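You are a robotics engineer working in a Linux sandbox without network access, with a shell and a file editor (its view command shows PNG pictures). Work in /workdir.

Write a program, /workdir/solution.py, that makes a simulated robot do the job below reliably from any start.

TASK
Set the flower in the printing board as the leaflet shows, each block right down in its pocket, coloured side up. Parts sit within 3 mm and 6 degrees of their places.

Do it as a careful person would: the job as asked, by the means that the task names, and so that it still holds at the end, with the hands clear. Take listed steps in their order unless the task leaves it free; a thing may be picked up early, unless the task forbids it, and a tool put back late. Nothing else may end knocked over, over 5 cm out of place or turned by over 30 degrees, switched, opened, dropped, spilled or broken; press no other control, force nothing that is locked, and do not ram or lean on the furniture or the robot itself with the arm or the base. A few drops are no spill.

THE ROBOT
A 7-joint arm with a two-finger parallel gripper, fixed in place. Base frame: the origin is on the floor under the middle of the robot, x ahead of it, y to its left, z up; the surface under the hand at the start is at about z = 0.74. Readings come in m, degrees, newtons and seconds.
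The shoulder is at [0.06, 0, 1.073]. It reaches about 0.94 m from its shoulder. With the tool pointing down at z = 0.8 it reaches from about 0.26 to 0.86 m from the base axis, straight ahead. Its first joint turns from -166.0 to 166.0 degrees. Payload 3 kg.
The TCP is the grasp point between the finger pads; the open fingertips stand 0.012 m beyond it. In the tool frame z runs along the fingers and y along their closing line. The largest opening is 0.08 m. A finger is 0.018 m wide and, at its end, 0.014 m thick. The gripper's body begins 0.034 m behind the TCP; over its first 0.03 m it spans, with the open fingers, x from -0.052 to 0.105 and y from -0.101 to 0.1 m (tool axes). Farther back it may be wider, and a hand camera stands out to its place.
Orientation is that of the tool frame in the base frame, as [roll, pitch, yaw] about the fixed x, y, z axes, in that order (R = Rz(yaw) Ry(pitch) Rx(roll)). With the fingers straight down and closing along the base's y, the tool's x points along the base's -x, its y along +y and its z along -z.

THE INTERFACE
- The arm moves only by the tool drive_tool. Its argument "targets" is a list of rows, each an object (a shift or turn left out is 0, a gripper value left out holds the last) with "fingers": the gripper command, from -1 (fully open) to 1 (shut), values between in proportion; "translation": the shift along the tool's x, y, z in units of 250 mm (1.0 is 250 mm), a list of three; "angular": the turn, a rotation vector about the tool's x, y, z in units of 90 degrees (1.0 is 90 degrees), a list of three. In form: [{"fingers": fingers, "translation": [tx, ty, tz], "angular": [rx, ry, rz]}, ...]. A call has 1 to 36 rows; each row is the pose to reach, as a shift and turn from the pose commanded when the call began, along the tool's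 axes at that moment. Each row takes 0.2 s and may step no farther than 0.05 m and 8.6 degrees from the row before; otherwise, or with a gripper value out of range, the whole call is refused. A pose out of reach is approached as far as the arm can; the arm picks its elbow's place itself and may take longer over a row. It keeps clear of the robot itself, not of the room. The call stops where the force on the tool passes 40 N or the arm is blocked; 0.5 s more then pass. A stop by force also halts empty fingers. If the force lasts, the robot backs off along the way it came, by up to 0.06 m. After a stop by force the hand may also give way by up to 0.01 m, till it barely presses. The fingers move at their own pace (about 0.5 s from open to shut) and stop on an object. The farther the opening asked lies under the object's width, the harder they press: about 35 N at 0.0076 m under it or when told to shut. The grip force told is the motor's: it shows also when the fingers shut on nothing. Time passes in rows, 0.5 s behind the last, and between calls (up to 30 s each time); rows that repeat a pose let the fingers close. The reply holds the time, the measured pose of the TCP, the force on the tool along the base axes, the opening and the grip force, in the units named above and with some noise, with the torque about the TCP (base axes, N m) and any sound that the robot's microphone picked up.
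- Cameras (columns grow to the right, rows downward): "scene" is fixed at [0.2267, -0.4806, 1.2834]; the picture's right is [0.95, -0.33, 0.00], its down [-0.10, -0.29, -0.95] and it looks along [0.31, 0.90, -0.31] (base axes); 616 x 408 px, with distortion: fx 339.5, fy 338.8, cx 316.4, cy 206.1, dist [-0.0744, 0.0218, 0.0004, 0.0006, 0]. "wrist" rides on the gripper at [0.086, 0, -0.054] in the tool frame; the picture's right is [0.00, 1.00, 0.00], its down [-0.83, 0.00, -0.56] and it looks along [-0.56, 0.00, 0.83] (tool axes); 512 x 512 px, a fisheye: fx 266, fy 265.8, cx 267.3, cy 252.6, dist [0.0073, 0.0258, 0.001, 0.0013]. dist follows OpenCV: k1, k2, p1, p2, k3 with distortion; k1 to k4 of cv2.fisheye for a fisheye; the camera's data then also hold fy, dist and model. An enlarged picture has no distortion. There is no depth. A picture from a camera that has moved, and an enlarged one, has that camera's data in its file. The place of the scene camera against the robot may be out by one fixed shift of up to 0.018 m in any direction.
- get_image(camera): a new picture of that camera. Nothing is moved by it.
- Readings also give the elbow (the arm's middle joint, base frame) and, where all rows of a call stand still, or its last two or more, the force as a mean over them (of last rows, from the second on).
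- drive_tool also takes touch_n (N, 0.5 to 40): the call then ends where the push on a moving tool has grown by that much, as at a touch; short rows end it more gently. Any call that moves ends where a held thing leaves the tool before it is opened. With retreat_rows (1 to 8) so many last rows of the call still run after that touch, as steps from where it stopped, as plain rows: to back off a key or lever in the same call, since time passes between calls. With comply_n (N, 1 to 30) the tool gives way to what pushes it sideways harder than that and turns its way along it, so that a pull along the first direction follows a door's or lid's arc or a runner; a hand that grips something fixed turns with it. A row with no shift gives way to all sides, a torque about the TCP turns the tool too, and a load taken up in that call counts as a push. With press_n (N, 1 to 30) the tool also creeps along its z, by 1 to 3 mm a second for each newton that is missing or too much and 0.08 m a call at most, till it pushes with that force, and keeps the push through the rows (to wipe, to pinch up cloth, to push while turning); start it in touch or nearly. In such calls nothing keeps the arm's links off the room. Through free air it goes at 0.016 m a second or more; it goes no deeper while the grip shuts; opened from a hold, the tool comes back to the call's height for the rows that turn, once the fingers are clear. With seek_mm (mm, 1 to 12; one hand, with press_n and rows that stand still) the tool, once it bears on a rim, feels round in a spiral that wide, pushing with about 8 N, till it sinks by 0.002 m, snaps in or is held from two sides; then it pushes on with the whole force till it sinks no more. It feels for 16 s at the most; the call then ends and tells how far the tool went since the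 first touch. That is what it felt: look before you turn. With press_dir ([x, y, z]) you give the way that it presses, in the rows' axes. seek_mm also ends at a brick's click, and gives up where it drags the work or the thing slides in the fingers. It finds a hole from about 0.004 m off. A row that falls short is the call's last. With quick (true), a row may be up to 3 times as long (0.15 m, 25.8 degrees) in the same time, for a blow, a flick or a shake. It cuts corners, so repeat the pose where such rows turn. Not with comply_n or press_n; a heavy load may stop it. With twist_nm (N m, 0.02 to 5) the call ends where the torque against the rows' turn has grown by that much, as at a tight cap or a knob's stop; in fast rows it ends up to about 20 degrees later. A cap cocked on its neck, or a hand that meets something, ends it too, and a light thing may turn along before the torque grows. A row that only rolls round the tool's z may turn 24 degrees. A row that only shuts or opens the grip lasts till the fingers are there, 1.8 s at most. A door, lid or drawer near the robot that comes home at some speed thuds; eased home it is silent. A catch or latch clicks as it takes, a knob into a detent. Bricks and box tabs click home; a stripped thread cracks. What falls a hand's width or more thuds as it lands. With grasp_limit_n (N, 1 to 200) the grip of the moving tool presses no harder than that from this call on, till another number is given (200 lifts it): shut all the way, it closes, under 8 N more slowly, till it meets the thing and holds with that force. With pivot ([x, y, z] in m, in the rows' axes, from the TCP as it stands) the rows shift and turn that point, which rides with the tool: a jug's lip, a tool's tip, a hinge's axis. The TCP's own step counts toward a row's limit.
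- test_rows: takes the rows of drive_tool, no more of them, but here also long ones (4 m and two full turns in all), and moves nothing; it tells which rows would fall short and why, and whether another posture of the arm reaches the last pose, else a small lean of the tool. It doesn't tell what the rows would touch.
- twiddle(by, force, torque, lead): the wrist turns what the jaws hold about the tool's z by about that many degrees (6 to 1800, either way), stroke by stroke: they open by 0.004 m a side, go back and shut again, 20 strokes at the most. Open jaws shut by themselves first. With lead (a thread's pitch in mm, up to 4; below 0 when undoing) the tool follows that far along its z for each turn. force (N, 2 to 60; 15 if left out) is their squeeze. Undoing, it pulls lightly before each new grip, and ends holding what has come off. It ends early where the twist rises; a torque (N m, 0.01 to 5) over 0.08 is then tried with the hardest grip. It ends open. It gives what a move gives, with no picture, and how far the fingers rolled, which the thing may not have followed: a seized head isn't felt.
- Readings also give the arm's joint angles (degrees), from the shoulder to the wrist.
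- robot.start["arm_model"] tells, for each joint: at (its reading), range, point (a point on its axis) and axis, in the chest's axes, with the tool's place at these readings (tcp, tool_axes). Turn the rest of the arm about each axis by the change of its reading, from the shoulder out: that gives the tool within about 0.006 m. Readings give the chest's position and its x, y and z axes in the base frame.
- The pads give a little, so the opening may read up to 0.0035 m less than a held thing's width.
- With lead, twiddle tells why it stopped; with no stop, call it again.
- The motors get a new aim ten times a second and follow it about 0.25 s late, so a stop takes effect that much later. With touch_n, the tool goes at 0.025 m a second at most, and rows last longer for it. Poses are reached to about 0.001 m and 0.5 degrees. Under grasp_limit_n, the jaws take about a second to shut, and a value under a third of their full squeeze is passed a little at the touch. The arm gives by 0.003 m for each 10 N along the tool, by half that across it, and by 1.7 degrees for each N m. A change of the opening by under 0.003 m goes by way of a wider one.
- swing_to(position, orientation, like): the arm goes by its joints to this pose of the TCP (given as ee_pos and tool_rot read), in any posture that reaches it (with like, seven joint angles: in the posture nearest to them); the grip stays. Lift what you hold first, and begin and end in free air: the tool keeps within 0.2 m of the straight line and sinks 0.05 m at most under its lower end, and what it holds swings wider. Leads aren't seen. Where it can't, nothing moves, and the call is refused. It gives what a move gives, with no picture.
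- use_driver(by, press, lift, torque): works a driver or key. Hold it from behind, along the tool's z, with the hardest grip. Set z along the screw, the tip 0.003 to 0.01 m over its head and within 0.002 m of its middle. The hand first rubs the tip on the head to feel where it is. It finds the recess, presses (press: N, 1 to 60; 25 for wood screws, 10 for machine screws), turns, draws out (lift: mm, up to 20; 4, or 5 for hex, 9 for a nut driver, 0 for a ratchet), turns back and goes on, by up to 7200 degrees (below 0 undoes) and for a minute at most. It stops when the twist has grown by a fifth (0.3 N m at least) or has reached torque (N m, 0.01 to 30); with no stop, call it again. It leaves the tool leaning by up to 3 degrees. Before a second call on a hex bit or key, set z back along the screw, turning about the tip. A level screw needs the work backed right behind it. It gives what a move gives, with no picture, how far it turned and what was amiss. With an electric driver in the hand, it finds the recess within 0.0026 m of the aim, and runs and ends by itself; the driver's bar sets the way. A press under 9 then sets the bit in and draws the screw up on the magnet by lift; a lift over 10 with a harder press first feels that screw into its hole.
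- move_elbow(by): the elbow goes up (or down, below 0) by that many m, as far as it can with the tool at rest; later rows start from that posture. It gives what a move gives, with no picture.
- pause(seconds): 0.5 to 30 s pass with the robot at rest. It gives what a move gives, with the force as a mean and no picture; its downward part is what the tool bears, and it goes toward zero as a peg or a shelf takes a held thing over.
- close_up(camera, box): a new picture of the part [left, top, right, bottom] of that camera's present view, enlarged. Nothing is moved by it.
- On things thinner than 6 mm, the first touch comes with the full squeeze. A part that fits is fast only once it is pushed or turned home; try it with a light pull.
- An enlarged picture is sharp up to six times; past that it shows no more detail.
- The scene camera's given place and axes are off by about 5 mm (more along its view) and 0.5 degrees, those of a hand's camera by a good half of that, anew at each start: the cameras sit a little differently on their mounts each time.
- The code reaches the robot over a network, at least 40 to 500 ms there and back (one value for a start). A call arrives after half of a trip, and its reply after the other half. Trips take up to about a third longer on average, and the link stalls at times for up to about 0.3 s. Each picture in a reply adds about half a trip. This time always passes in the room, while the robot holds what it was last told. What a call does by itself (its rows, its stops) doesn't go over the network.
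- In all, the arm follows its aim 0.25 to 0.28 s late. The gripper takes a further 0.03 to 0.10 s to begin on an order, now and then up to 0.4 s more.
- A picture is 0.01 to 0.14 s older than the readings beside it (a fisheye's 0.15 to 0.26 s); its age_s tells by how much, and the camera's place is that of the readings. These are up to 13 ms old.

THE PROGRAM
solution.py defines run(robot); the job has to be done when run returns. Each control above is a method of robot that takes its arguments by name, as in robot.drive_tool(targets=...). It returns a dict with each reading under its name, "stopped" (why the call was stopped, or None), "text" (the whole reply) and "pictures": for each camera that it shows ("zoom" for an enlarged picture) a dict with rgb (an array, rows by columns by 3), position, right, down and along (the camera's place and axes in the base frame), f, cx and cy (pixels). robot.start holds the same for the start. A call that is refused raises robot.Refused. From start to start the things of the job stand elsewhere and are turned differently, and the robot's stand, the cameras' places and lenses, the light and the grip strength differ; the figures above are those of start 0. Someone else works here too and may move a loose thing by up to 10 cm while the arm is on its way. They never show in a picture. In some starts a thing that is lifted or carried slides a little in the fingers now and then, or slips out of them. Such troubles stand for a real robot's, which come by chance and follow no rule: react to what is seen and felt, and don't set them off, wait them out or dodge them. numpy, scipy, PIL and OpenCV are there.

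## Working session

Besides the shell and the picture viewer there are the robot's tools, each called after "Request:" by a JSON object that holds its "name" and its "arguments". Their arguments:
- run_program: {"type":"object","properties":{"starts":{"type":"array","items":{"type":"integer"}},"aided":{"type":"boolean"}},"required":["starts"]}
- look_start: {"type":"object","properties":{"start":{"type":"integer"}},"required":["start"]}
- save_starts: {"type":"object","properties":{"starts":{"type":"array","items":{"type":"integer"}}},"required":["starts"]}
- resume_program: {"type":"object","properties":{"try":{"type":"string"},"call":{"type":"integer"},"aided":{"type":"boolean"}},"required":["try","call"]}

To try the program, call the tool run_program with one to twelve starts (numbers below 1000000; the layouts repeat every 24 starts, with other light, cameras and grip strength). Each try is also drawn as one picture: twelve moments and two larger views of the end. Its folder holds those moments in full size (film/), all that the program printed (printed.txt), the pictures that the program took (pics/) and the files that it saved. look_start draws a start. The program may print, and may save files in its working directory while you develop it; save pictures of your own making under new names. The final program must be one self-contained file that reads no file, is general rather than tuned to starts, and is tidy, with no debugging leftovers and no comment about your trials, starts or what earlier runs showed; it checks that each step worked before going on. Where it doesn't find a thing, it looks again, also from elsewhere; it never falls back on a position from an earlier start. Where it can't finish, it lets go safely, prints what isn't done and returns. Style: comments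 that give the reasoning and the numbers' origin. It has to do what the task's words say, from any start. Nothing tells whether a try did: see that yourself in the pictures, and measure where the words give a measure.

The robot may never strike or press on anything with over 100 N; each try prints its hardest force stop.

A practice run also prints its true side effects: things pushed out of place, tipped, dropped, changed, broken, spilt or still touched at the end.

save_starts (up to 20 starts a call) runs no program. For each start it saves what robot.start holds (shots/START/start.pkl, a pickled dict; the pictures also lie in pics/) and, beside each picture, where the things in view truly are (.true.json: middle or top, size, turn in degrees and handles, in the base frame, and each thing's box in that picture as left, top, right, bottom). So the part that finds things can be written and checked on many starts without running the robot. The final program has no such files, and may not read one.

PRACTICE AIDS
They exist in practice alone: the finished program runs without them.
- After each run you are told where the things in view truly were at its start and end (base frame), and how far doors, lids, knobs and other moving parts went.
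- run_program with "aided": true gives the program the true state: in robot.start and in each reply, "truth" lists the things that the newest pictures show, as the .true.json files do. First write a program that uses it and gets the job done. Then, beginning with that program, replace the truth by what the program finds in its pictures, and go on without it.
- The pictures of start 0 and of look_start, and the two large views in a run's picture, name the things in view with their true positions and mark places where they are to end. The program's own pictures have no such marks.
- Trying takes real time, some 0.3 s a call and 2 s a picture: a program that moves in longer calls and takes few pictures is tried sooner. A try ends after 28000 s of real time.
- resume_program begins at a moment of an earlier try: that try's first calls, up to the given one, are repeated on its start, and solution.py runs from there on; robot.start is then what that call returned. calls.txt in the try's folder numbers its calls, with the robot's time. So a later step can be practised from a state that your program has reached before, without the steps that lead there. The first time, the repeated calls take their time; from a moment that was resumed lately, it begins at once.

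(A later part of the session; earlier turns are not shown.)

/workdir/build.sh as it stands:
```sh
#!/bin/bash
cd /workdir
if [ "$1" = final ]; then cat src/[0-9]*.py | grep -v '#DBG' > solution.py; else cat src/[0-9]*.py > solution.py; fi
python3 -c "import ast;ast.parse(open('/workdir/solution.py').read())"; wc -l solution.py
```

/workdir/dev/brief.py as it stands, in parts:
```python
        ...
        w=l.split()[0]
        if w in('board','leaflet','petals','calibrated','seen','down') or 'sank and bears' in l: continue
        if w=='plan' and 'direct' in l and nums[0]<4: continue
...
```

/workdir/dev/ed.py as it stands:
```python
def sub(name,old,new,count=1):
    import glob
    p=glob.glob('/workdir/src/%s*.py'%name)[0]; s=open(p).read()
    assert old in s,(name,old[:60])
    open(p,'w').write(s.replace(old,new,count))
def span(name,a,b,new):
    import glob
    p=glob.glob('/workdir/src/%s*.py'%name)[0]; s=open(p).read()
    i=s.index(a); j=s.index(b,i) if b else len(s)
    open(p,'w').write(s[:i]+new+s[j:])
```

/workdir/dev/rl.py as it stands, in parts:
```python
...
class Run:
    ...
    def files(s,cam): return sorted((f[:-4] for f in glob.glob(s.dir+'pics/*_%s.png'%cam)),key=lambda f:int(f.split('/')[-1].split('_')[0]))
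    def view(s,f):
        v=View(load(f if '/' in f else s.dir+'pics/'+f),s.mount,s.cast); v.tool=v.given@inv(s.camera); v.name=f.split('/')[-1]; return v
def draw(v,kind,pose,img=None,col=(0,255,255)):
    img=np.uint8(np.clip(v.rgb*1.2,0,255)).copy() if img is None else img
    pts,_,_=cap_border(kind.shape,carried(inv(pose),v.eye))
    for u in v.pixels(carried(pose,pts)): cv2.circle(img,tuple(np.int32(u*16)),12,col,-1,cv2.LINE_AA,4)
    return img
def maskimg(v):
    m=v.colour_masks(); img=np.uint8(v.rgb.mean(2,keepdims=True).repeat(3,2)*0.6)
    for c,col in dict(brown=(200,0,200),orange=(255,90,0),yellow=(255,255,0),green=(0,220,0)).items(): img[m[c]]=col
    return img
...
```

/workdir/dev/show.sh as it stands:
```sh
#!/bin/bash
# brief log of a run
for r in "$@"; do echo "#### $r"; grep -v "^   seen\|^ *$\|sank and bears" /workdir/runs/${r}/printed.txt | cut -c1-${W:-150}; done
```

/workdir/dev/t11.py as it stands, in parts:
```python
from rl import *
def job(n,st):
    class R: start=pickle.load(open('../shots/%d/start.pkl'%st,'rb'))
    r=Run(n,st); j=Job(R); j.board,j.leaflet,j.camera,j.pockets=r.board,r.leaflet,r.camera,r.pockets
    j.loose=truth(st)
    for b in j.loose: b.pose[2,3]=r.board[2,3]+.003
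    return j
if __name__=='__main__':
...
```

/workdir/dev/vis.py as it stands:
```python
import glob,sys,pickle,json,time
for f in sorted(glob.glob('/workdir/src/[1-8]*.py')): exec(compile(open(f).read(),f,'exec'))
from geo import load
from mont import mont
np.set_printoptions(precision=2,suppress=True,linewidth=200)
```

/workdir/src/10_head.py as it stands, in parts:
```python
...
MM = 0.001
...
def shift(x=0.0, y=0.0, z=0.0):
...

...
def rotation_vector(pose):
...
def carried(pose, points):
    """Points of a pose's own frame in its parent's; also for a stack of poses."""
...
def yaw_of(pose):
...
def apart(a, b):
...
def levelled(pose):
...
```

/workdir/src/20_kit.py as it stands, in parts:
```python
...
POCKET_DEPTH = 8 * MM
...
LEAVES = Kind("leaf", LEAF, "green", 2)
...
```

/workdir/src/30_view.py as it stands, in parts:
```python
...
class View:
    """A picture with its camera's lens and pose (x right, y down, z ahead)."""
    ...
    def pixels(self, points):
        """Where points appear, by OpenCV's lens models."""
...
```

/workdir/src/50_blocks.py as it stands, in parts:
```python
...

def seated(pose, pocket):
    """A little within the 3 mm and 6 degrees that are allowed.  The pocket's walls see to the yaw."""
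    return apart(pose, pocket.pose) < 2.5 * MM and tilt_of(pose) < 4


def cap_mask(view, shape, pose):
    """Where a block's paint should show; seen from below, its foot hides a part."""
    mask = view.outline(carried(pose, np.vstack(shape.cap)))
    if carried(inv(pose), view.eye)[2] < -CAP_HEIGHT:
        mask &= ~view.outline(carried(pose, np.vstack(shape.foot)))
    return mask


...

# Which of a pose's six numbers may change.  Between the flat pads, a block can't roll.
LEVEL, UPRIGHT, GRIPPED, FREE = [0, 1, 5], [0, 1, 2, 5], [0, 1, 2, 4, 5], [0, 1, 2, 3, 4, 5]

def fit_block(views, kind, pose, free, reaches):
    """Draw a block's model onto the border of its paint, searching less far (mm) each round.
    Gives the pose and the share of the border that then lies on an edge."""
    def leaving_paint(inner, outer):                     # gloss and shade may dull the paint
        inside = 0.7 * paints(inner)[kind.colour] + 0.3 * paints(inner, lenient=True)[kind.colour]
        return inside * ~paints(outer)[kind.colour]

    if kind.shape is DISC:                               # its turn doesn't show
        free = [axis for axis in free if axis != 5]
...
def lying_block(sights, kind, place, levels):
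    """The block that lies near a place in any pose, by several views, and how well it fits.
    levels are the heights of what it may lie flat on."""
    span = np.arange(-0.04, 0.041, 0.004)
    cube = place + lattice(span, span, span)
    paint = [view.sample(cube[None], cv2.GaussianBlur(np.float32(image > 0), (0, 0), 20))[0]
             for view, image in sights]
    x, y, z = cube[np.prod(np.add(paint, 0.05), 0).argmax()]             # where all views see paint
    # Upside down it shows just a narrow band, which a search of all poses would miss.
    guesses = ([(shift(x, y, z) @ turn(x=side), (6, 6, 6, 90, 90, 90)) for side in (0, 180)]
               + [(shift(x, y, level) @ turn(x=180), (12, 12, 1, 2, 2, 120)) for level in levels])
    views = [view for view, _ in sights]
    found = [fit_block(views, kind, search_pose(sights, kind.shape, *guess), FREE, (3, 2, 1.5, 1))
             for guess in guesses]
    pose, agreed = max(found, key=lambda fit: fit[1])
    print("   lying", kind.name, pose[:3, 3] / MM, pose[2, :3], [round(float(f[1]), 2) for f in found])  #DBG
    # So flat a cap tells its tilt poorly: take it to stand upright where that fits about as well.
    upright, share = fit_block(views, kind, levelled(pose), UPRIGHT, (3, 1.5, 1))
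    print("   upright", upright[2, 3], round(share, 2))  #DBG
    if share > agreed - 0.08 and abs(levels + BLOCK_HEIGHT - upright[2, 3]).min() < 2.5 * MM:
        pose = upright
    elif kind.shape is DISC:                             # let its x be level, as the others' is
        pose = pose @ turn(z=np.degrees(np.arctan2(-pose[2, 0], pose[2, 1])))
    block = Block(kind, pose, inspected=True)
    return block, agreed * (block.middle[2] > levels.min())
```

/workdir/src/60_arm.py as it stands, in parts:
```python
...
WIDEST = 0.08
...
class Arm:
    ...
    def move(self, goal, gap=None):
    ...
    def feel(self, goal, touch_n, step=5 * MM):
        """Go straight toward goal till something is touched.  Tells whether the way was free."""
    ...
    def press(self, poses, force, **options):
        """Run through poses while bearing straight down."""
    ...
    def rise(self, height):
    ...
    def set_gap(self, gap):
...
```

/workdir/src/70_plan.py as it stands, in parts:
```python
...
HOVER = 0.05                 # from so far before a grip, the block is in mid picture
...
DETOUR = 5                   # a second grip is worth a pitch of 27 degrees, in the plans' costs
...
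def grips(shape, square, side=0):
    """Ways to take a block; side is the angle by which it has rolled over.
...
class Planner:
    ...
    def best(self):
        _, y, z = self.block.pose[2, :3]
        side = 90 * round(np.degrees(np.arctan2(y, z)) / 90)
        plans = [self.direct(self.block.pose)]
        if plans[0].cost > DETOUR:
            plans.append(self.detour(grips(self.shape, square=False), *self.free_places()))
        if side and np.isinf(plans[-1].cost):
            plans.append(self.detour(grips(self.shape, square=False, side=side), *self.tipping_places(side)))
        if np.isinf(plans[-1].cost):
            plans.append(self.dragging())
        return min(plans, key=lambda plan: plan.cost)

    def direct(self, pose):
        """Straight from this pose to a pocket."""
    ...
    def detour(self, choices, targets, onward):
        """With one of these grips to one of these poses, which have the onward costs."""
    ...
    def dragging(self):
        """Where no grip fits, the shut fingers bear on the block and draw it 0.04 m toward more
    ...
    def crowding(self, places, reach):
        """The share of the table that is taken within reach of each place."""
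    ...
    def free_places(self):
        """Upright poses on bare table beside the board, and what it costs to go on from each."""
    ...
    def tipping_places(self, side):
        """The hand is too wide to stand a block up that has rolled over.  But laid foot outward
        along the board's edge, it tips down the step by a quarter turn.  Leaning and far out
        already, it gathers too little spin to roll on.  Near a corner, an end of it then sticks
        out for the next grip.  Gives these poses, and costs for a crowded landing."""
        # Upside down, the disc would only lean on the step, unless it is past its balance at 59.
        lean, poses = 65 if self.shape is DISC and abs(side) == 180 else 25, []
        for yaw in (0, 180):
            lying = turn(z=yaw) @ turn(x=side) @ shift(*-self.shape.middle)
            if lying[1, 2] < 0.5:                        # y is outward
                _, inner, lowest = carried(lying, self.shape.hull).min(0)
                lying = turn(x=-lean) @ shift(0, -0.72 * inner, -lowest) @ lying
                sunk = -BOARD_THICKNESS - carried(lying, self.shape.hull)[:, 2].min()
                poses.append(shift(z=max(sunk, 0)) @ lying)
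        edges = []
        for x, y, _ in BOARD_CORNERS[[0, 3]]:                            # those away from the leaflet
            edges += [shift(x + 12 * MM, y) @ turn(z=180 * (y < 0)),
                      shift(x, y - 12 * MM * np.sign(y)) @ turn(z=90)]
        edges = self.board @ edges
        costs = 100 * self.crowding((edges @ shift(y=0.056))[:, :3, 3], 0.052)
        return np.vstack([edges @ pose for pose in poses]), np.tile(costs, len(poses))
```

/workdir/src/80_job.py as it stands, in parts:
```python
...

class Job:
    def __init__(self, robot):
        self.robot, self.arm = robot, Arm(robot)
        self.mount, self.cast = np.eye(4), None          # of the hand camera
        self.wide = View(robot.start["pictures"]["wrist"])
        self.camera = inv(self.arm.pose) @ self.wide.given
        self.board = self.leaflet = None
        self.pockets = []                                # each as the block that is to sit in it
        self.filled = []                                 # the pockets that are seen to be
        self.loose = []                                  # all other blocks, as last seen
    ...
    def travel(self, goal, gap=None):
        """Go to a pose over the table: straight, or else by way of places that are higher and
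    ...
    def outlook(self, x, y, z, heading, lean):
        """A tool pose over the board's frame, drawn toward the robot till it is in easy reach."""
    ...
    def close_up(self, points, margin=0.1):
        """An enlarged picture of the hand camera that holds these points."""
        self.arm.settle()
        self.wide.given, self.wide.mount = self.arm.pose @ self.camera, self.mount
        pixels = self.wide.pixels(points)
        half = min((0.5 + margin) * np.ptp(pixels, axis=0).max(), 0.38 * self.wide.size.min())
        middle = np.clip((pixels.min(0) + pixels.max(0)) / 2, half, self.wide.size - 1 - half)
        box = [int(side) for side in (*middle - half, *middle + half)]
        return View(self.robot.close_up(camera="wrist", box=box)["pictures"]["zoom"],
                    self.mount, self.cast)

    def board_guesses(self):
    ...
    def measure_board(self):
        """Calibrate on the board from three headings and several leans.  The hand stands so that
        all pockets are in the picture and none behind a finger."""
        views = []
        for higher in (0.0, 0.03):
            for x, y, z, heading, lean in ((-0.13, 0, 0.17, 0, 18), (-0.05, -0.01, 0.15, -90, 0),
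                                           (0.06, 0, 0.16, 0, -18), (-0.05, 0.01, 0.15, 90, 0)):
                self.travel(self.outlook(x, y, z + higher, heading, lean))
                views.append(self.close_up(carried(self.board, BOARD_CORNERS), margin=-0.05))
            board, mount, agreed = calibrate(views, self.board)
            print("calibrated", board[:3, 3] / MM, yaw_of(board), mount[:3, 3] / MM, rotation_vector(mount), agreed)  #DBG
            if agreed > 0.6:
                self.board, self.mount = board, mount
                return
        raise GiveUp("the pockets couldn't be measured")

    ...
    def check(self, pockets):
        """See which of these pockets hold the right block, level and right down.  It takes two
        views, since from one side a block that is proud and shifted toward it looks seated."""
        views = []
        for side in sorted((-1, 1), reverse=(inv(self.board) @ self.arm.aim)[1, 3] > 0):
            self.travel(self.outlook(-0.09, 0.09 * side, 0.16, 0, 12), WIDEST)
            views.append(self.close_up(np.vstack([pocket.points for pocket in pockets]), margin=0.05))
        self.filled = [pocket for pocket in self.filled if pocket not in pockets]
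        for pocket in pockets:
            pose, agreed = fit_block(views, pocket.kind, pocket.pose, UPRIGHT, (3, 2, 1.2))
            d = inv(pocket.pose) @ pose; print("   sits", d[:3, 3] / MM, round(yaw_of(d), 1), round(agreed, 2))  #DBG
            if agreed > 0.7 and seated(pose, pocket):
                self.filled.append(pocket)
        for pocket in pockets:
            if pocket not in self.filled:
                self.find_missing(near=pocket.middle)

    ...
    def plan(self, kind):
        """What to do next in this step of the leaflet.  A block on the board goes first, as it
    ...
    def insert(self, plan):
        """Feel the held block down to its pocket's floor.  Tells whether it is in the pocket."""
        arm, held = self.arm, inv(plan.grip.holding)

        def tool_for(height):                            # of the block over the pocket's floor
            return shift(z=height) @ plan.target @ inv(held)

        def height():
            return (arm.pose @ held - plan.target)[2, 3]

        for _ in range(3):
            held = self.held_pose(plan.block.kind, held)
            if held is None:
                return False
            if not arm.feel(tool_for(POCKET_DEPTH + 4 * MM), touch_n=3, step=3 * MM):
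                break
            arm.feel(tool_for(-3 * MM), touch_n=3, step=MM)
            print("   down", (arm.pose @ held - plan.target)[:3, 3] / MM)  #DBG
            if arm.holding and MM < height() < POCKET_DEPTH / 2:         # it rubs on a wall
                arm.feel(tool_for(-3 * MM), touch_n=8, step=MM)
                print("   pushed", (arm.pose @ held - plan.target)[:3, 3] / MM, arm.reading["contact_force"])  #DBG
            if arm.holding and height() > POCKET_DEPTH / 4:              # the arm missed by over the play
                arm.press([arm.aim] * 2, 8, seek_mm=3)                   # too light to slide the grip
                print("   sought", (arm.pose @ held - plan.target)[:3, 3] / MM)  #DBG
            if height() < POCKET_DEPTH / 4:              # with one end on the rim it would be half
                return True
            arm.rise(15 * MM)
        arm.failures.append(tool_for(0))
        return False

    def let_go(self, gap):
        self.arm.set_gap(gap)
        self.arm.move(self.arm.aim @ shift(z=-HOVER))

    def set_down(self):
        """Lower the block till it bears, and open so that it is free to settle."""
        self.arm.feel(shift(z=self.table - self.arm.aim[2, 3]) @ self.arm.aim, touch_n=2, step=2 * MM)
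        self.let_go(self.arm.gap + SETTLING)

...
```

```bash
cd /workdir; W=170 dev/show.sh 017_start57 | grep -v routes | tail -52; python3 dev/brief.py 17 | grep -B2 -A2 "40 N" | cut -c1-200; grep -h -A1 "UNTANGLE\|SHORT\|NOT " runs/017*/printed.txt | cut -c1-150
```

```text
   TRUE stalk block [0.614, -0.114, 0.772] tilt 0 board [-0.11 -0.01]
   MINE [ 614.18 -113.31  772.96] tilt 0
== stalk 728.4
   plan stalk 0.52 direct [ 614.18 -113.31  784.46] 24.4 grip [ 0. -0.  0.] 0.016
   plan stalk 0.06 direct [ 614.18 -113.31  784.46] 24.4 grip [ 0. -0.  0.] 0.016
   gripped 0.0137 0.01420000000000274 [ 0.02  0.61 -0.16]
   held [ 1.27  0.07 -1.34] [ 0.   -1.3   0.01] 0.96
   down [-0.03  0.6   6.62]
   sought [ 0.79 -0.3  -1.26]
   sits [-0.62 -0.58  0.37] -0.5 1.0
== leaf 771.7
   plan leaf 0.8 direct [639.28 267.22 763.31] 71.5 grip [ 0. -0.  0.] 0.016
   plan leaf 0.26 direct [639.49 267.15 763.31] 70.8 grip [ 0. -0.  0.] 0.016
   gripped 0.029 0.029888053438433933 [-0.55  0.03  0.39]
   STOP 785.7 stopped in row 1: the held thing left the tool; the commanded pose is now the measured one [0.6338, 0.2527, 0.8138] [1.6, 37.7, 22.9, 108.8, -22.8, 37.9, -3
== leaf 790.2
   plan leaf 0.31 direct [626.62 240.83 763.31] 55.9 grip [ 0. -0.  0.] 0.016
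   plan leaf 0.24 direct [627.48 241.81 763.31] 56.0 grip [ 0. -0.  0.] 0.016
   gripped 0.0289 0.029888053438433933 [ 0.37 -0.19  0.19]
   FUMBLE leaf -48 [-0.1   0.12  0.06]
== leaf 823.2
   plan leaf 1.72 direct [653.57  26.74 763.31] -27.4 grip [ 0. -0.  0.] 0.005
   plan leaf 2.32 direct [654.16  26.32 763.31] -26.6 grip [ 0. 10.  0.] 0.005
   NOT TAKEN [ 2.77 -1.4   9.45] [2.3, 37.5, -0.1, 110.5, 7.3, 41.1, 22.9]
== leaf 838.1
   plan leaf 2.08 direct [653.12  26.53 763.31] -27.6 grip [180.  -0.   0.] 0.005
   plan leaf 1.6 direct [653.28  27.71 763.31] -25.4 grip [180.  -0.   0.] 0.005
   gripped 0.029 0.029888053438433933 [ 0.21 -0.27 -0.01]
   held [-2.49 -0.83 -0.37] [ 0.04  0.74 -4.87] 0.94
   down [ 0.03 -0.36  6.65]
   sought [-0.89  1.13  1.77]
   sits [0.22 0.39 1.61] 2.0 0.86
== leaf 880.4
   plan leaf 9.29 DETOUR [ 0.59 -0.3   0.76] [ 760.81 -364.87  763.31] 83.0 grip [15. 10. -0.] 0.016
   plan leaf 1.99 direct [ 759.95 -359.47  763.31] 83.7 grip [0. 5. 0.] 0.016
   gripped 0.029 0.029888053438433933 [ 0.38 -0.16 -0.31]
   held [ 1.44  0.12 -0.09] [ 0.   -0.18  0.7 ] 0.98
   down [ 0.59 -0.43  7.23]
   sought [ 0.76  0.99 -0.67]
   sits [-0.18 -0.18  0.74] 0.7 1.0
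   sits [ 0.05 -0.32  0.34] 0.0 0.94
   sits [-0.37 -0.04  0.67] -0.9 0.95
   sits [ 0.63  0.31 -0.1 ] 1.0 1.0
   sits [-0.01 -0.25  0.51] -1.2 0.96
   sits [-0.91  0.4   0.93] -0.2 0.95
   sits [-0.89 -0.36  0.67] -0.5 1.0
   sits [-0.38  0.28 -0.12] -1.4 0.98
   sits [-0.83 -0.77  0.36] -0.5 1.0
   sits [-0.61 -0.42  0.73] 0.4 1.0
   sits [0.24 0.11 2.33] 1.9 0.89
filled 10 926.9
                                                                                                                                                                          
 pushed [0.31 0.13 0.13] [-0.2, 2.4, 2.4]
  == yellow petal 202.2
 STOP 231 stopped in row 1: the force on the tool passed its limit at 40 N (the readings are from after the stop);  [0.5376, -0.5653, 0.7725] [-52.1, 57.5, 3.1, 74.2, -3.6, 48.3, -32.7]
 plan yellow petal 9.53 DETOUR [ 0.26 -0.59 0.76] [ 310 -430 762] 40.7 grip [-90. -0. 0.] 0.016
 pushed [0.57 0.16 0.46] [0.8, 1.3, 1.2]
   NOT TAKEN [-0.5   1.02 -0.03] [-26.5, 53.0, 3.5, 84.6, -4.3, 42.7, -16.4]
   seen orange petal [ 656.4  -277.96  763.13] 91.0
--
   UNTANGLE 22.7 [37.3, 37.4, -53.0, 108.2, 36.9, 53.3, 56.5]
   -> [-8.4, 5.8, -1.9, 120.7, 0.5, 53.4, -0.4] [0.26 0.29 0.2 ] [-0.2  -0.1  -0.07]
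--
   NOT TAKEN [ 0.18 -0.3  -0.12] [15.3, 51.1, -8.2, 93.1, -56.5, 63.0, -41.8]
   inspect yellow [718.61 -67.66 762.8 ]
--
   UNTANGLE 22.7 [35.5, 35.4, -50.5, 109.0, 34.4, 52.2, 57.9]
   -> [-7.6, 5.8, -2.7, 120.7, 0.0, 53.4, 0.3] [-0.19 -0.04  0.2 ] [ 0.3  -0.1   0.21]
--
   UNTANGLE 203.5 [-36.8, 32.6, 52.0, 130.4, -44.9, 37.1, -151.2]
   -> [20.5, 5.7, -2.4, 120.9, 0.5, 53.3, -0.2] [-0.63 -0.06  0.1 ] [-0.1  -0.1   0.12]
--
   NOT TAKEN [ 2.77 -1.4   9.45] [2.3, 37.5, -0.1, 110.5, 7.3, 41.1, 22.9]
   seen leaf [653.12  26.53 763.31] -27.6
--
   UNTANGLE 152.8 [-92.4, 46.4, 45.5, 106.4, -45.6, 46.7, -127.3]
   -> [-51.7, 5.9, 1.3, 120.6, -0.1, 53.7, 0.2] [-0.16  0.3  -0.3 ] [-0.1   0.2   0.13]
```

```bash
cd /workdir && python3 - <<'E'
import glob,re,numpy as np
np.set_printoptions(precision=1,suppress=True,linewidth=220)
S={'down':[],'pushed':[],'sought':[],'sits':[]}
for d in sorted(glob.glob('runs/0*')):
    if int(d[5:8])<9: continue
    for l in open(d+'/printed.txt'):
        w=l.split()
        if w and w[0] in S and (w[0]!='sits' or int(d[5:8])>=16): S[w[0]].append([float(x) for x in re.findall(r'-?\d+\.\d*',l)])
for k in ('down','pushed','sought'):
    z=np.sort(np.array([s[2] for s in S[k]])); lo=z[z<1.2]; print(k,len(z),'seated mean',lo.mean().round(2),lo.std().round(2),'min',lo.min(),'others',z[(z>0.6)&(z<6)],(z>=6).sum())
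s=np.array(S['sits']); print(len(s),s.mean(0),s.std(0).round(2).tolist(),np.sort(s[:,2])[-12:],np.sort(s[:,4])[:12]*100)
E
W=170 dev/show.sh 017_start58 | grep -B5 -A8 "40 N"; W=170 dev/show.sh 017_start50 017_start54| grep -B5 -A1 "NOT TAKEN"
cd dev; cat > t24.py <<'E'
from rl import *
for n,st in ((16,52),(16,107),(17,50),(17,54),(17,57),(17,58)):
    r=Run(n,st); vs=[r.view(f) for f in r.files('zoom')[-2:]]; out=[]
    for p in r.pockets:
        pose,a=fit_block(vs,p.kind,p.pose,FREE,(3,2,1.2)); d=inv(p.pose)@pose
        out.append('%.1f/%.1f,%.1f/%.1f'%(d[2,3]/MM,*rotation_vector(d)[:2],carried(d,p.kind.shape.cap[0])[:,2].max()/MM))
    print(st,' '.join(out))
r=Run(17,57); ims=[]
for f in r.files('zoom')[-7:-5]:
    v=r.view(f); ims.append(draw(v,LEAVES,r.pockets[9].pose))
cv2.imwrite('m1.png',np.hstack(ims)[...,::-1])
E
python3 t24.py
```

```text
down 288 seated mean 0.28 0.33 min -0.6 others [0.6 0.6 0.6 0.7 0.7 0.7 0.7 0.7 0.7 0.7 0.7 0.7 0.8 0.8 0.8 0.9 0.9 0.9 1.  1.  1.4 1.5 1.5 1.5 1.5 2.  2.1 2.4 2.5 2.6 2.8 2.8 3.1 3.2 3.2 3.2 3.6 3.7 3.8 4.  4.1 4.2 4.6 4.7 4.7 4.7 4.8 4.8 5.  5.  5.1 5.1 5.3 5.4
 5.4 5.4 5.5 5.6 5.7 5.7 5.8 5.8 5.8 5.9 5.9 6.  6.  6.  6.  6.  6.  6. ] 130
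pushed 16 seated mean 0.0 0.4 min -0.81 others [0.6] 0
sought 167 seated mean -0.04 0.5 min -1.43 others [0.6 0.6 0.8 0.8 0.8 0.8 0.8 0.9 0.9 1.  1.  1.1 1.1 1.2 1.2 1.4 1.7 1.8 1.9 2.1 2.3 2.6 2.6 4.8] 1
131 [-0.2  0.   0.5 -0.   1. ] [0.5, 0.43, 0.49, 0.72, 0.06] [1.2 1.2 1.3 1.4 1.4 1.5 1.6 1.6 1.6 1.6 1.9 2.3] [62. 75. 79. 81. 82. 85. 86. 86. 88. 88. 89. 90.]
   plan yellow petal 0.08 direct [ 183.13 -591.17  762.51] -166.8 grip [180.  -0.   0.] 0.016
   gripped 0.027 0.02785108889651321 [-0.15 -0.08  0.49]
   held [-0.34 -0.81 -0.  ] [ 0.   -0.26 -0.15] 0.96
   down [0.6  0.12 1.35]
   pushed [0.31 0.13 0.13] [-0.2, 2.4, 2.4]
   STOP 231.5 stopped in row 1: the force on the tool passed its limit at 40 N (the readings are from after the stop); the commanded pose is now the measured one [0.5376,
   sits [-0.12  0.69  0.65] -0.5 0.99
== yellow petal 240.9
   plan yellow petal 9.53 DETOUR [ 0.26 -0.59  0.76] [ 310.58 -430.63  762.51] 40.7 grip [-90.  -0.   0.] 0.016
   plan yellow petal 9.68 DETOUR [ 0.26 -0.59  0.76] [ 310.59 -431.47  762.51] 40.3 grip [-90.  -0.   0.] 0.016
   gripped 0.0529 0.0538300000000014 [ 0.49 -0.04 -0.11]
== yellow petal 266.8
   plan yellow petal 0.36 direct [ 264.1  -587.49  762.51] 30.3 grip [ 0. -0.  0.] 0.016
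   plan yellow petal 0.04 direct [ 264.83 -587.83  762.51] 30.2 grip [ 0. -0.  0.] 0.016
   sits [-0.75 -0.45  0.62] -0.2 1.0
== yellow petal 171.7
   plan yellow petal 0.5 direct [ 717.77 -286.97  763.13] -5.7 grip [ 0. -0.  0.] 0.016
   plan yellow petal 0.21 direct [ 719.01 -286.03  763.13] -4.8 grip [ 0. -0.  0.] 0.016
   gripped 0.0 0.02785108889651321 [-0.5   1.02 -0.03]
   NOT TAKEN [-0.5   1.02 -0.03] [-26.5, 53.0, 3.5, 84.6, -4.3, 42.7, -16.4]
== yellow petal 185.4
--
   MINE [697.38 -58.67 772.9 ] tilt 87
== yellow petal 196.0
   plan yellow petal 47.19 DETOUR [0.64 0.08 0.76] [703.96 -48.62 772.87] -16.0 grip [ 90. -30. -20.] 0.02
   plan yellow petal 46.96 DETOUR [0.64 0.08 0.76] [703.96 -48.62 772.87] -16.0 grip [ 90. -30. -20.] 0.02
   gripped 0.0002 0.0538300000000014 [ 0.18 -0.3  -0.12]
   NOT TAKEN [ 0.18 -0.3  -0.12] [15.3, 51.1, -8.2, 93.1, -56.5, 63.0, -41.8]
   inspect yellow [718.61 -67.66 762.8 ]
52 0.1/-0.4,1.2/0.5 0.3/-1.7,-0.5/0.6 0.3/-1.2,-0.3/0.6 0.9/-1.5,-0.2/1.2 0.3/1.3,0.3/0.6 0.3/1.4,-0.6/0.6 0.5/1.6,-0.9/1.0 0.0/7.5,0.2/0.9 -0.2/1.6,0.6/0.4 0.2/5.7,-0.1/1.5
107 0.2/0.3,1.0/0.5 0.3/-2.5,-1.1/0.9 0.4/-2.3,-0.9/0.9 1.1/-3.2,-0.6/1.7 0.4/2.6,-0.1/0.9 0.9/3.2,-1.9/1.8 0.7/3.2,-1.6/1.6 -0.1/6.7,0.6/1.0 -0.3/3.1,0.5/0.6 0.6/6.7,-0.3/2.1
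50 0.4/0.3,1.3/0.8 0.6/-1.7,-1.1/1.1 0.4/-1.9,-0.5/0.8 0.9/-2.4,-0.1/1.4 0.5/1.9,0.3/1.0 0.4/2.4,-0.9/0.9 0.7/1.7,-1.2/1.2 0.1/7.9,0.3/1.1 0.0/-1.3,0.6/0.5 0.1/5.1,0.2/1.4
54 0.3/0.5,1.6/0.8 0.6/-2.6,-1.6/1.4 0.5/-2.5,-0.8/1.0 0.7/-2.8,-0.1/1.3 0.5/2.8,0.2/1.1 0.2/2.8,-1.2/0.8 0.4/1.3,-1.4/1.0 -0.1/0.3,0.6/0.3 0.0/-6.1,0.4/1.6 -0.3/2.6,0.8/0.6
57 0.4/-0.1,1.2/0.8 0.9/-2.5,-2.5/2.1 0.6/-3.1,-1.8/1.5 0.6/-2.1,-0.4/1.0 1.0/0.8,0.2/1.2 1.2/3.1,-0.6/1.8 0.3/2.2,-1.5/1.0 0.4/-5.9,0.8/1.5 0.6/-7.7,0.2/2.5 3.8/1.5,-6.3/7.4
58 0.5/1.1,0.4/0.9 0.6/-2.7,-1.4/1.3 1.2/-1.3,-1.3/1.8 1.9/-3.4,-0.7/2.5 0.6/3.0,0.1/1.2 0.9/3.1,-1.8/1.8 1.2/3.2,-1.5/2.0 0.6/13.3,0.5/2.3 0.2/6.5,-0.2/1.7 1.3/6.4,-0.3/2.8
```

View /workdir/dev/m1.png

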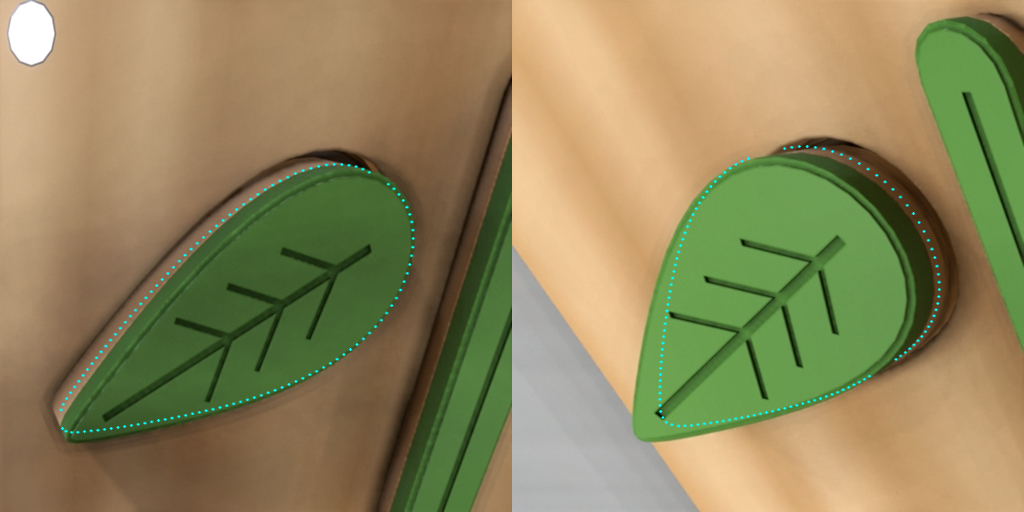

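```bash
cd /workdir/dev && python3 - <<'E'
from ed import *
span('50','def seated(pose, pocket):','def cap_mask','''def seated(pose, pocket):
    """Within the 3 mm allowed, and with no end on the rim.  The pocket's walls see to the yaw."""
    highest = carried(pose, pocket.kind.shape.hull)[:, 2].max()
    return apart(pose, pocket.pose) < 3 * MM and highest < pocket.pose[2, 3] + POCKET_DEPTH / 2


''')
span('50',"# Which of a pose's six numbers may change.",'def fit_block','''# Which of a pose's six numbers may change.  A cap's outline tells its roll poorly, so that is
# left alone where the flat pads or a flat support hold it.
LEVEL, NO_ROLL, FREE = [0, 1, 5], [0, 1, 2, 4, 5], [0, 1, 2, 3, 4, 5]


''')
sub('50','''    # So flat a cap tells its tilt poorly: take it to stand upright where that fits about as well.
    upright, share = fit_block(views, kind, levelled(pose), UPRIGHT, (3, 1.5, 1))''','''    # Take it to stand upright where that fits about as well.
    upright, share = fit_block(views, kind, levelled(pose), NO_ROLL, (3, 1.5, 1))''')
sub('80','GRIPPED','NO_ROLL',9)
sub('80','UPRIGHT, (3, 2, 1.2))','NO_ROLL, (4, 2.5, 1.5, 1.2))')
sub('80','round(yaw_of(d), 1), round(agreed, 2))  #DBG\n            if agreed > 0.7 and seated','round(rotation_vector(d)[1], 1), round(agreed, 2))  #DBG\n            if agreed > 0.7 and seated')
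span('80','            if arm.holding and MM < height()','            arm.rise(15 * MM)','''            if arm.holding and MM < height() < POCKET_DEPTH / 2:         # it rubs on a wall
                arm.feel(tool_for(-3 * MM), touch_n=8, step=MM)
                print("   pushed", (arm.pose @ held - plan.target)[:3, 3] / MM, arm.reading["contact_force"], (arm.pose - arm.aim)[2, 3] / MM)  #DBG
            if arm.holding and height() > 1.5 * MM:      # the arm missed by more than the play
                arm.press([arm.aim] * 2, 8, seek_mm=3)   # too light to slide the grip
                print("   sought", (arm.pose @ held - plan.target)[:3, 3] / MM)  #DBG
            if height() < 1.5 * MM:                      # it is known to about 0.5 mm
                return True
''')
sub('80','''    def let_go(self, gap):
        self.arm.set_gap(gap)
        self.arm.move(self.arm.aim @ shift(z=-HOVER))
''','''    def let_go(self, gap):
        """Take the load off first, or the hand would spring down as the fingers open."""
        arm = self.arm
        if arm.pose[2, 3] > arm.aim[2, 3] + MM:
            arm.rise(arm.pose[2, 3] - arm.aim[2, 3])
        arm.set_gap(gap)
        arm.move(arm.aim @ shift(z=-HOVER))
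''')
span('70','        plans = [self.direct(self.block.pose)]','        return min(plans, key','''        plans = [self.direct(self.block.pose)]
        if plans[0].cost > DETOUR:
            plans += [self.detour(grips(self.shape, False), *self.free_places()), self.dragging()]
        if side:
            plans.append(self.detour(grips(self.shape, False, side), *self.tipping_places(side)))
''')
sub('70','costs = 100 * self.crowding(','costs = DETOUR + 100 * self.crowding(')
E
sed -i 's/FREE,(3,2,1.2)/NO_ROLL,(4,2.5,1.5,1.2)/; s/%.1f\/%.1f,%.1f\/%.1f/%.1f\/%.2f\/%.1f/; s/d\[2,3\]\/MM,\*rotation_vector(d)\[:2\]/norm(d[:3,3])\/MM,a/' t24.py; python3 t24.py; python3 t22.py | cut -c1-100; cd ..; grep -h "sits" runs/01[67]*/printed.txt | awk '$NF<0.86'; grep -l "sits.* 0.62" runs/01[67]*/printed.txt
```

```text
52 0.4/0.87/0.4 0.7/0.91/0.6 0.5/1.00/0.5 1.0/0.96/0.9 0.7/0.92/0.3 1.0/0.98/0.7 0.5/0.98/1.0 1.0/1.00/0.2 0.5/1.00/0.1 1.0/0.99/0.4
107 1.0/0.90/0.5 1.3/0.96/0.6 0.9/1.00/0.6 1.1/0.98/1.2 0.7/0.96/0.4 0.9/1.00/1.7 1.0/1.00/1.5 0.8/1.00/0.3 0.5/1.00/-0.0 1.2/0.94/0.8
50 0.5/0.89/0.8 0.6/0.95/1.1 0.6/1.00/0.6 1.2/0.97/0.9 0.4/0.97/0.6 1.0/0.99/0.9 0.9/1.00/1.2 0.8/1.00/0.4 0.9/1.00/0.4 1.0/0.99/0.4
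54 0.7/0.93/0.8 0.7/0.94/1.2 0.4/1.00/0.8 0.9/0.94/0.7 0.4/0.95/0.4 1.0/0.99/0.8 0.9/1.00/1.1 0.7/1.00/0.3 0.5/1.00/0.4 0.4/1.00/0.3
57 0.5/0.95/0.8 1.3/0.94/2.0 0.6/1.00/1.3 0.6/0.95/0.8 1.4/0.94/1.0 1.3/1.00/1.2 0.8/1.00/1.1 1.1/0.99/0.9 1.0/1.00/1.1 3.8/1.00/7.5
58 0.9/0.92/0.8 0.6/0.90/1.4 1.1/1.00/1.4 1.6/0.93/1.9 1.4/0.93/0.8 1.5/1.00/1.8 1.2/1.00/2.0 0.8/0.98/1.0 0.5/0.91/0.4 1.7/0.82/1.7
flower centre 12.8 w 0.038 take [150. -20.   0.] -> [-0.17  0.11 -0.  ] tilt 115 tool [90. 45.  0.] 
flower centre 12.8 w 0.038 take [130. -20.   0.] -> [-0.17  0.11 -0.  ] tilt 115 tool [90. 45.  0.] 
flower centre 12.8 w 0.038 take [-61.  13.  18.] -> [-0.17  0.11 -0.  ] tilt 115 tool [90. 45.  0.] 
flower centre 10.0 w 0.023 take [180.  -0.   0.] -> [-0.17  0.11  0.02] tilt 65 tool [-180.    0.   
flower centre 10.0 w 0.023 take [45.  0.  0.] -> [-0.17  0.11  0.02] tilt 65 tool [  0.   0. -25.] 0
flower centre 10.0 w 0.023 take [90. -0.  0.] -> [-0.17  0.11  0.02] tilt 65 tool [  0.   0. -25.] 0
flower centre 10.0 w 0.023 take [135.   0.   0.] -> [-0.17  0.11  0.02] tilt 65 tool [  0.   0. -25.
flower centre 10.0 w 0.023 take [-0. -0.  0.] -> [-0.17  0.11  0.02] tilt 65 tool [-180.    0.   25.
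flower centre 10.0 w 0.023 take [90. -0.  0.] -> [-0.17  0.11  0.02] tilt 65 tool [-180.    0.   25.
flower centre 10.0 w 0.023 take [ 0. -0.  0.] -> [-0.17  0.11  0.02] tilt 65 tool [  0.   0. -25.] 0
flower centre 10.0 w 0.023 take [90. -0.  0.] -> [-0.17  0.11  0.02] tilt 65 tool [  0.   0. -25.] 0
yellow petal 28.9 w 0.054 take [  0. -10.  -0.] -> [-0.18 -0.11 -0.  ] tilt 155 tool [-90.  15.   0.
yellow petal 42.8 w 0.036 take [122.  20. -10.] -> [-0.17 -0.1   0.01] tilt 65 tool [-161.   31.  -2
leaf 29.2 w 0.068 take [  0. -10.  -0.] -> [-0.18 -0.11 -0.  ] tilt 155 tool [-90.  15.   0.] 0.3 s
stalk 50.0 w 0 take [  0. -20.  -0.] -> [ 0.06 -0.15 -0.02] tilt 180 tool drag 0.7 s
stalk 13.3 w 0.014 take [90. -0.  0.] -> [-0.19 -0.09 -0.  ] tilt 155 tool [-90.  -0.  25.] 0.2 s
   sits [ 0.55 -0.03  0.97] 0.3 0.85
   sits [-1.18 -0.    0.98] 0.7 0.81
   sits [-0.46 -0.6   1.65] 0.0 0.79
   sits [-0.56  0.19  0.66] 1.8 0.62
   sits [-0.02  0.47  1.88] 0.5 0.75
   sits [0.14 0.68 1.56] 0.6 0.82
runs/017_start50/printed.txt
runs/017_start58/printed.txt
```

```bash
cd /workdir && grep -n -B3 -A7 "sits.* 1.8 0.62" runs/017*/printed.txt | cut -c1-170;  grep -n "sits.*0.7[59]$" runs/01[67]*/printed.txt; cd dev; cat > t25.py <<'E'
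from rl import *
res=[]
for n,st in ((16,52),(16,107),(17,50),(17,54),(17,57),(17,58)):
    r=Run(n,st); vs=[r.view(f) for f in r.files('zoom')]
    isc=lambda v: abs(v.tool[2,3]-r.board[2,3]-.16)<.003 and abs(abs(carried(inv(r.board),v.tool[:3,3])[1])-.09)<.005
    vs=[v for v in vs if isc(v)][:-2]
    for a,b in zip(vs[::2],vs[1::2]):
        p=min(r.pockets,key=lambda p:norm(a.pixels(p.middle)-256)+norm(b.pixels(p.middle)-256))
        pose,ag=fit_block([a,b],p.kind,p.pose,NO_ROLL,(4,2.5,1.5,1.2)); d=inv(p.pose)@pose
        res.append((ag,st,p.kind.name,d[:3,3]/MM,carried(d,p.kind.shape.hull)[:,2].max()/MM,[a,b],p,pose))
res.sort(key=lambda t:t[0])
for t in res[:8]: print(t[:5])
print(np.sort([t[4] for t in res])[-6:])
cv2.imwrite('m1.png',cv2.resize(np.vstack([np.hstack([draw(v,t[6].kind,t[7]) for v in t[5]]+[maskimg(v) for v in t[5]]) for t in res[:3]]),None,fx=.6,fy=.6,interpolation=cv2.INTER_AREA)[...,::-1])
E
python3 t25.py
```

```text
runs/017_start58/printed.txt-86-   held [ 0.82  0.23 -0.25] [ 0.   -0.12  0.76] 0.97
runs/017_start58/printed.txt-87-   down [0.67 0.46 1.49]
runs/017_start58/printed.txt-88-   pushed [0.57 0.16 0.46] [0.8, 1.3, 1.2]
runs/017_start58/printed.txt:89:   sits [-0.56  0.19  0.66] 1.8 0.62
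runs/017_start58/printed.txt-90-   inspect yellow [ 437.02 -589.85  762.51]
runs/017_start58/printed.txt-91-   lying yellow petal [ 437.84 -586.62  775.26] [-0.    0.01  1.  ] [0.98, 0.98, 0.2, 0.18, 0.49]
runs/017_start58/printed.txt-92-   upright 0.7752511101474541 0.98
runs/017_start58/printed.txt-93-   TRUE yellow petal block [0.437, -0.587, 0.764] tilt 0 board [-0.   -0.06]
runs/017_start58/printed.txt-94-   seen leaf [ 385.74 -749.83  762.51] -46.4
runs/017_start58/printed.txt-95-   seen orange petal [ 594.44 -432.81  762.51] -119.0
runs/017_start58/printed.txt-96-   seen orange petal [ 215.96 -514.57  762.51] 2.9
runs/016_start57/printed.txt:505:   sits [-0.46 -0.6   1.65] 0.0 0.79
runs/017_start58/printed.txt:191:   sits [-0.02  0.47  1.88] 0.5 0.75
(np.float64(0.5), 54, 'leaf', array([-0.15,  0.19, -0.98]), np.float64(0.0015189903264164074))
(np.float64(0.5), 54, 'leaf', array([ 1.17, -0.66, -1.1 ]), np.float64(-1.0613454480247015))
(np.float64(0.5875), 58, 'yellow petal', array([-0.72,  0.39,  1.07]), np.float64(1.835163600553263))
(np.float64(0.75), 58, 'leaf', array([-0.1 ,  0.46,  1.83]), np.float64(2.096866839504269))
(np.float64(0.8166666666666667), 107, 'leaf', array([-1.2 , -0.  ,  0.95]), np.float64(1.1145173704185654))
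(np.float64(0.8291666666666667), 107, 'orange petal', array([0.45, 0.25, 1.09]), np.float64(1.3100745783825665))
(np.float64(0.8333333333333334), 58, 'leaf', array([ 0.31, -0.24, -0.12]), np.float64(-0.052998007888350664))
(np.float64(0.8416666666666667), 107, 'orange petal', array([ 0.52, -0.1 ,  1.05]), np.float64(1.2050659156535186))
[1.39 1.43 1.49 1.84 2.1  7.54]
```

View /workdir/dev/m1.png

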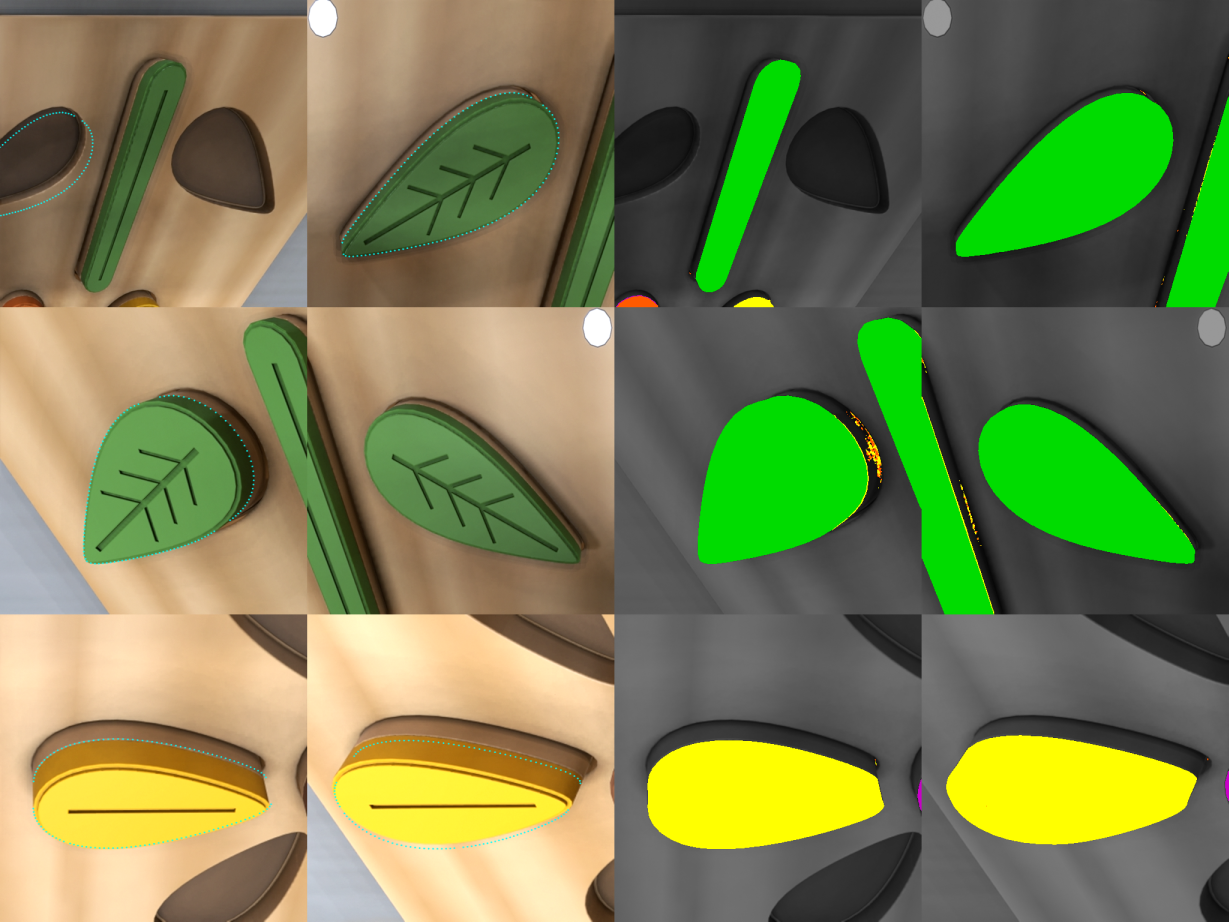

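```bash
cd /workdir/dev && python3 - <<'E'
from ed import *
sub('80','''class Job:
''','''# Places over the board's frame from which set blocks are checked: x, y, z, heading, lean.
CHECK_OUTLOOKS = ((-0.09, -0.09, 0.16, 0, 12), (-0.09, 0.09, 0.16, 0, 12))


class Job:
''')
sub('80','''            for x, y, z, heading, lean in ((-0.13, 0, 0.17, 0, 18), (-0.05, -0.01, 0.15, -90, 0),
                                           (0.06, 0, 0.16, 0, -18), (-0.05, 0.01, 0.15, 90, 0)):''',
'''            for x, y, z, heading, lean in ((0.06, 0, 0.16, 0, -18), (-0.05, -0.01, 0.15, -90, 0),
                                           *CHECK_OUTLOOKS, (-0.05, 0.01, 0.15, 90, 0)):''')
sub('80','''        for side in sorted((-1, 1), reverse=(inv(self.board) @ self.arm.aim)[1, 3] > 0):
            self.travel(self.outlook(-0.09, 0.09 * side, 0.16, 0, 12), WIDEST)
''','''        for tool in sorted(tools, key=lambda tool: apart(tool, self.arm.aim)):
            self.travel(tool, WIDEST)
''')
sub('80','''looks seated."""
        views = []
''','''looks seated."""
        tools, views = [self.outlook(*outlook) for outlook in CHECK_OUTLOOKS], []
''')
sub('80','''        return View(self.robot.close_up(camera="wrist", box=box)["pictures"]["zoom"],
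                    self.mount, self.cast)
''','''        reply = self.robot.close_up(camera="wrist", box=box)
        d = (np.array(reply["pictures"]["zoom"]["position"]) - self.wide.given[:3, 3]) / MM; print("   drift", d, np.subtract(reply.get("joint angles", 0), self.arm.reading["joint angles"]) if "joint angles" in reply else "", reply["pictures"]["zoom"].get("age_s"))  #DBG
        return View(reply["pictures"]["zoom"], self.mount, self.cast)
''')
s=open('brief.py').read().replace("'seen','down')","'seen','down','drift')"); open('brief.py','w').write(s)
E
cd ..; ./build.sh
```

```text
1455 solution.py
```

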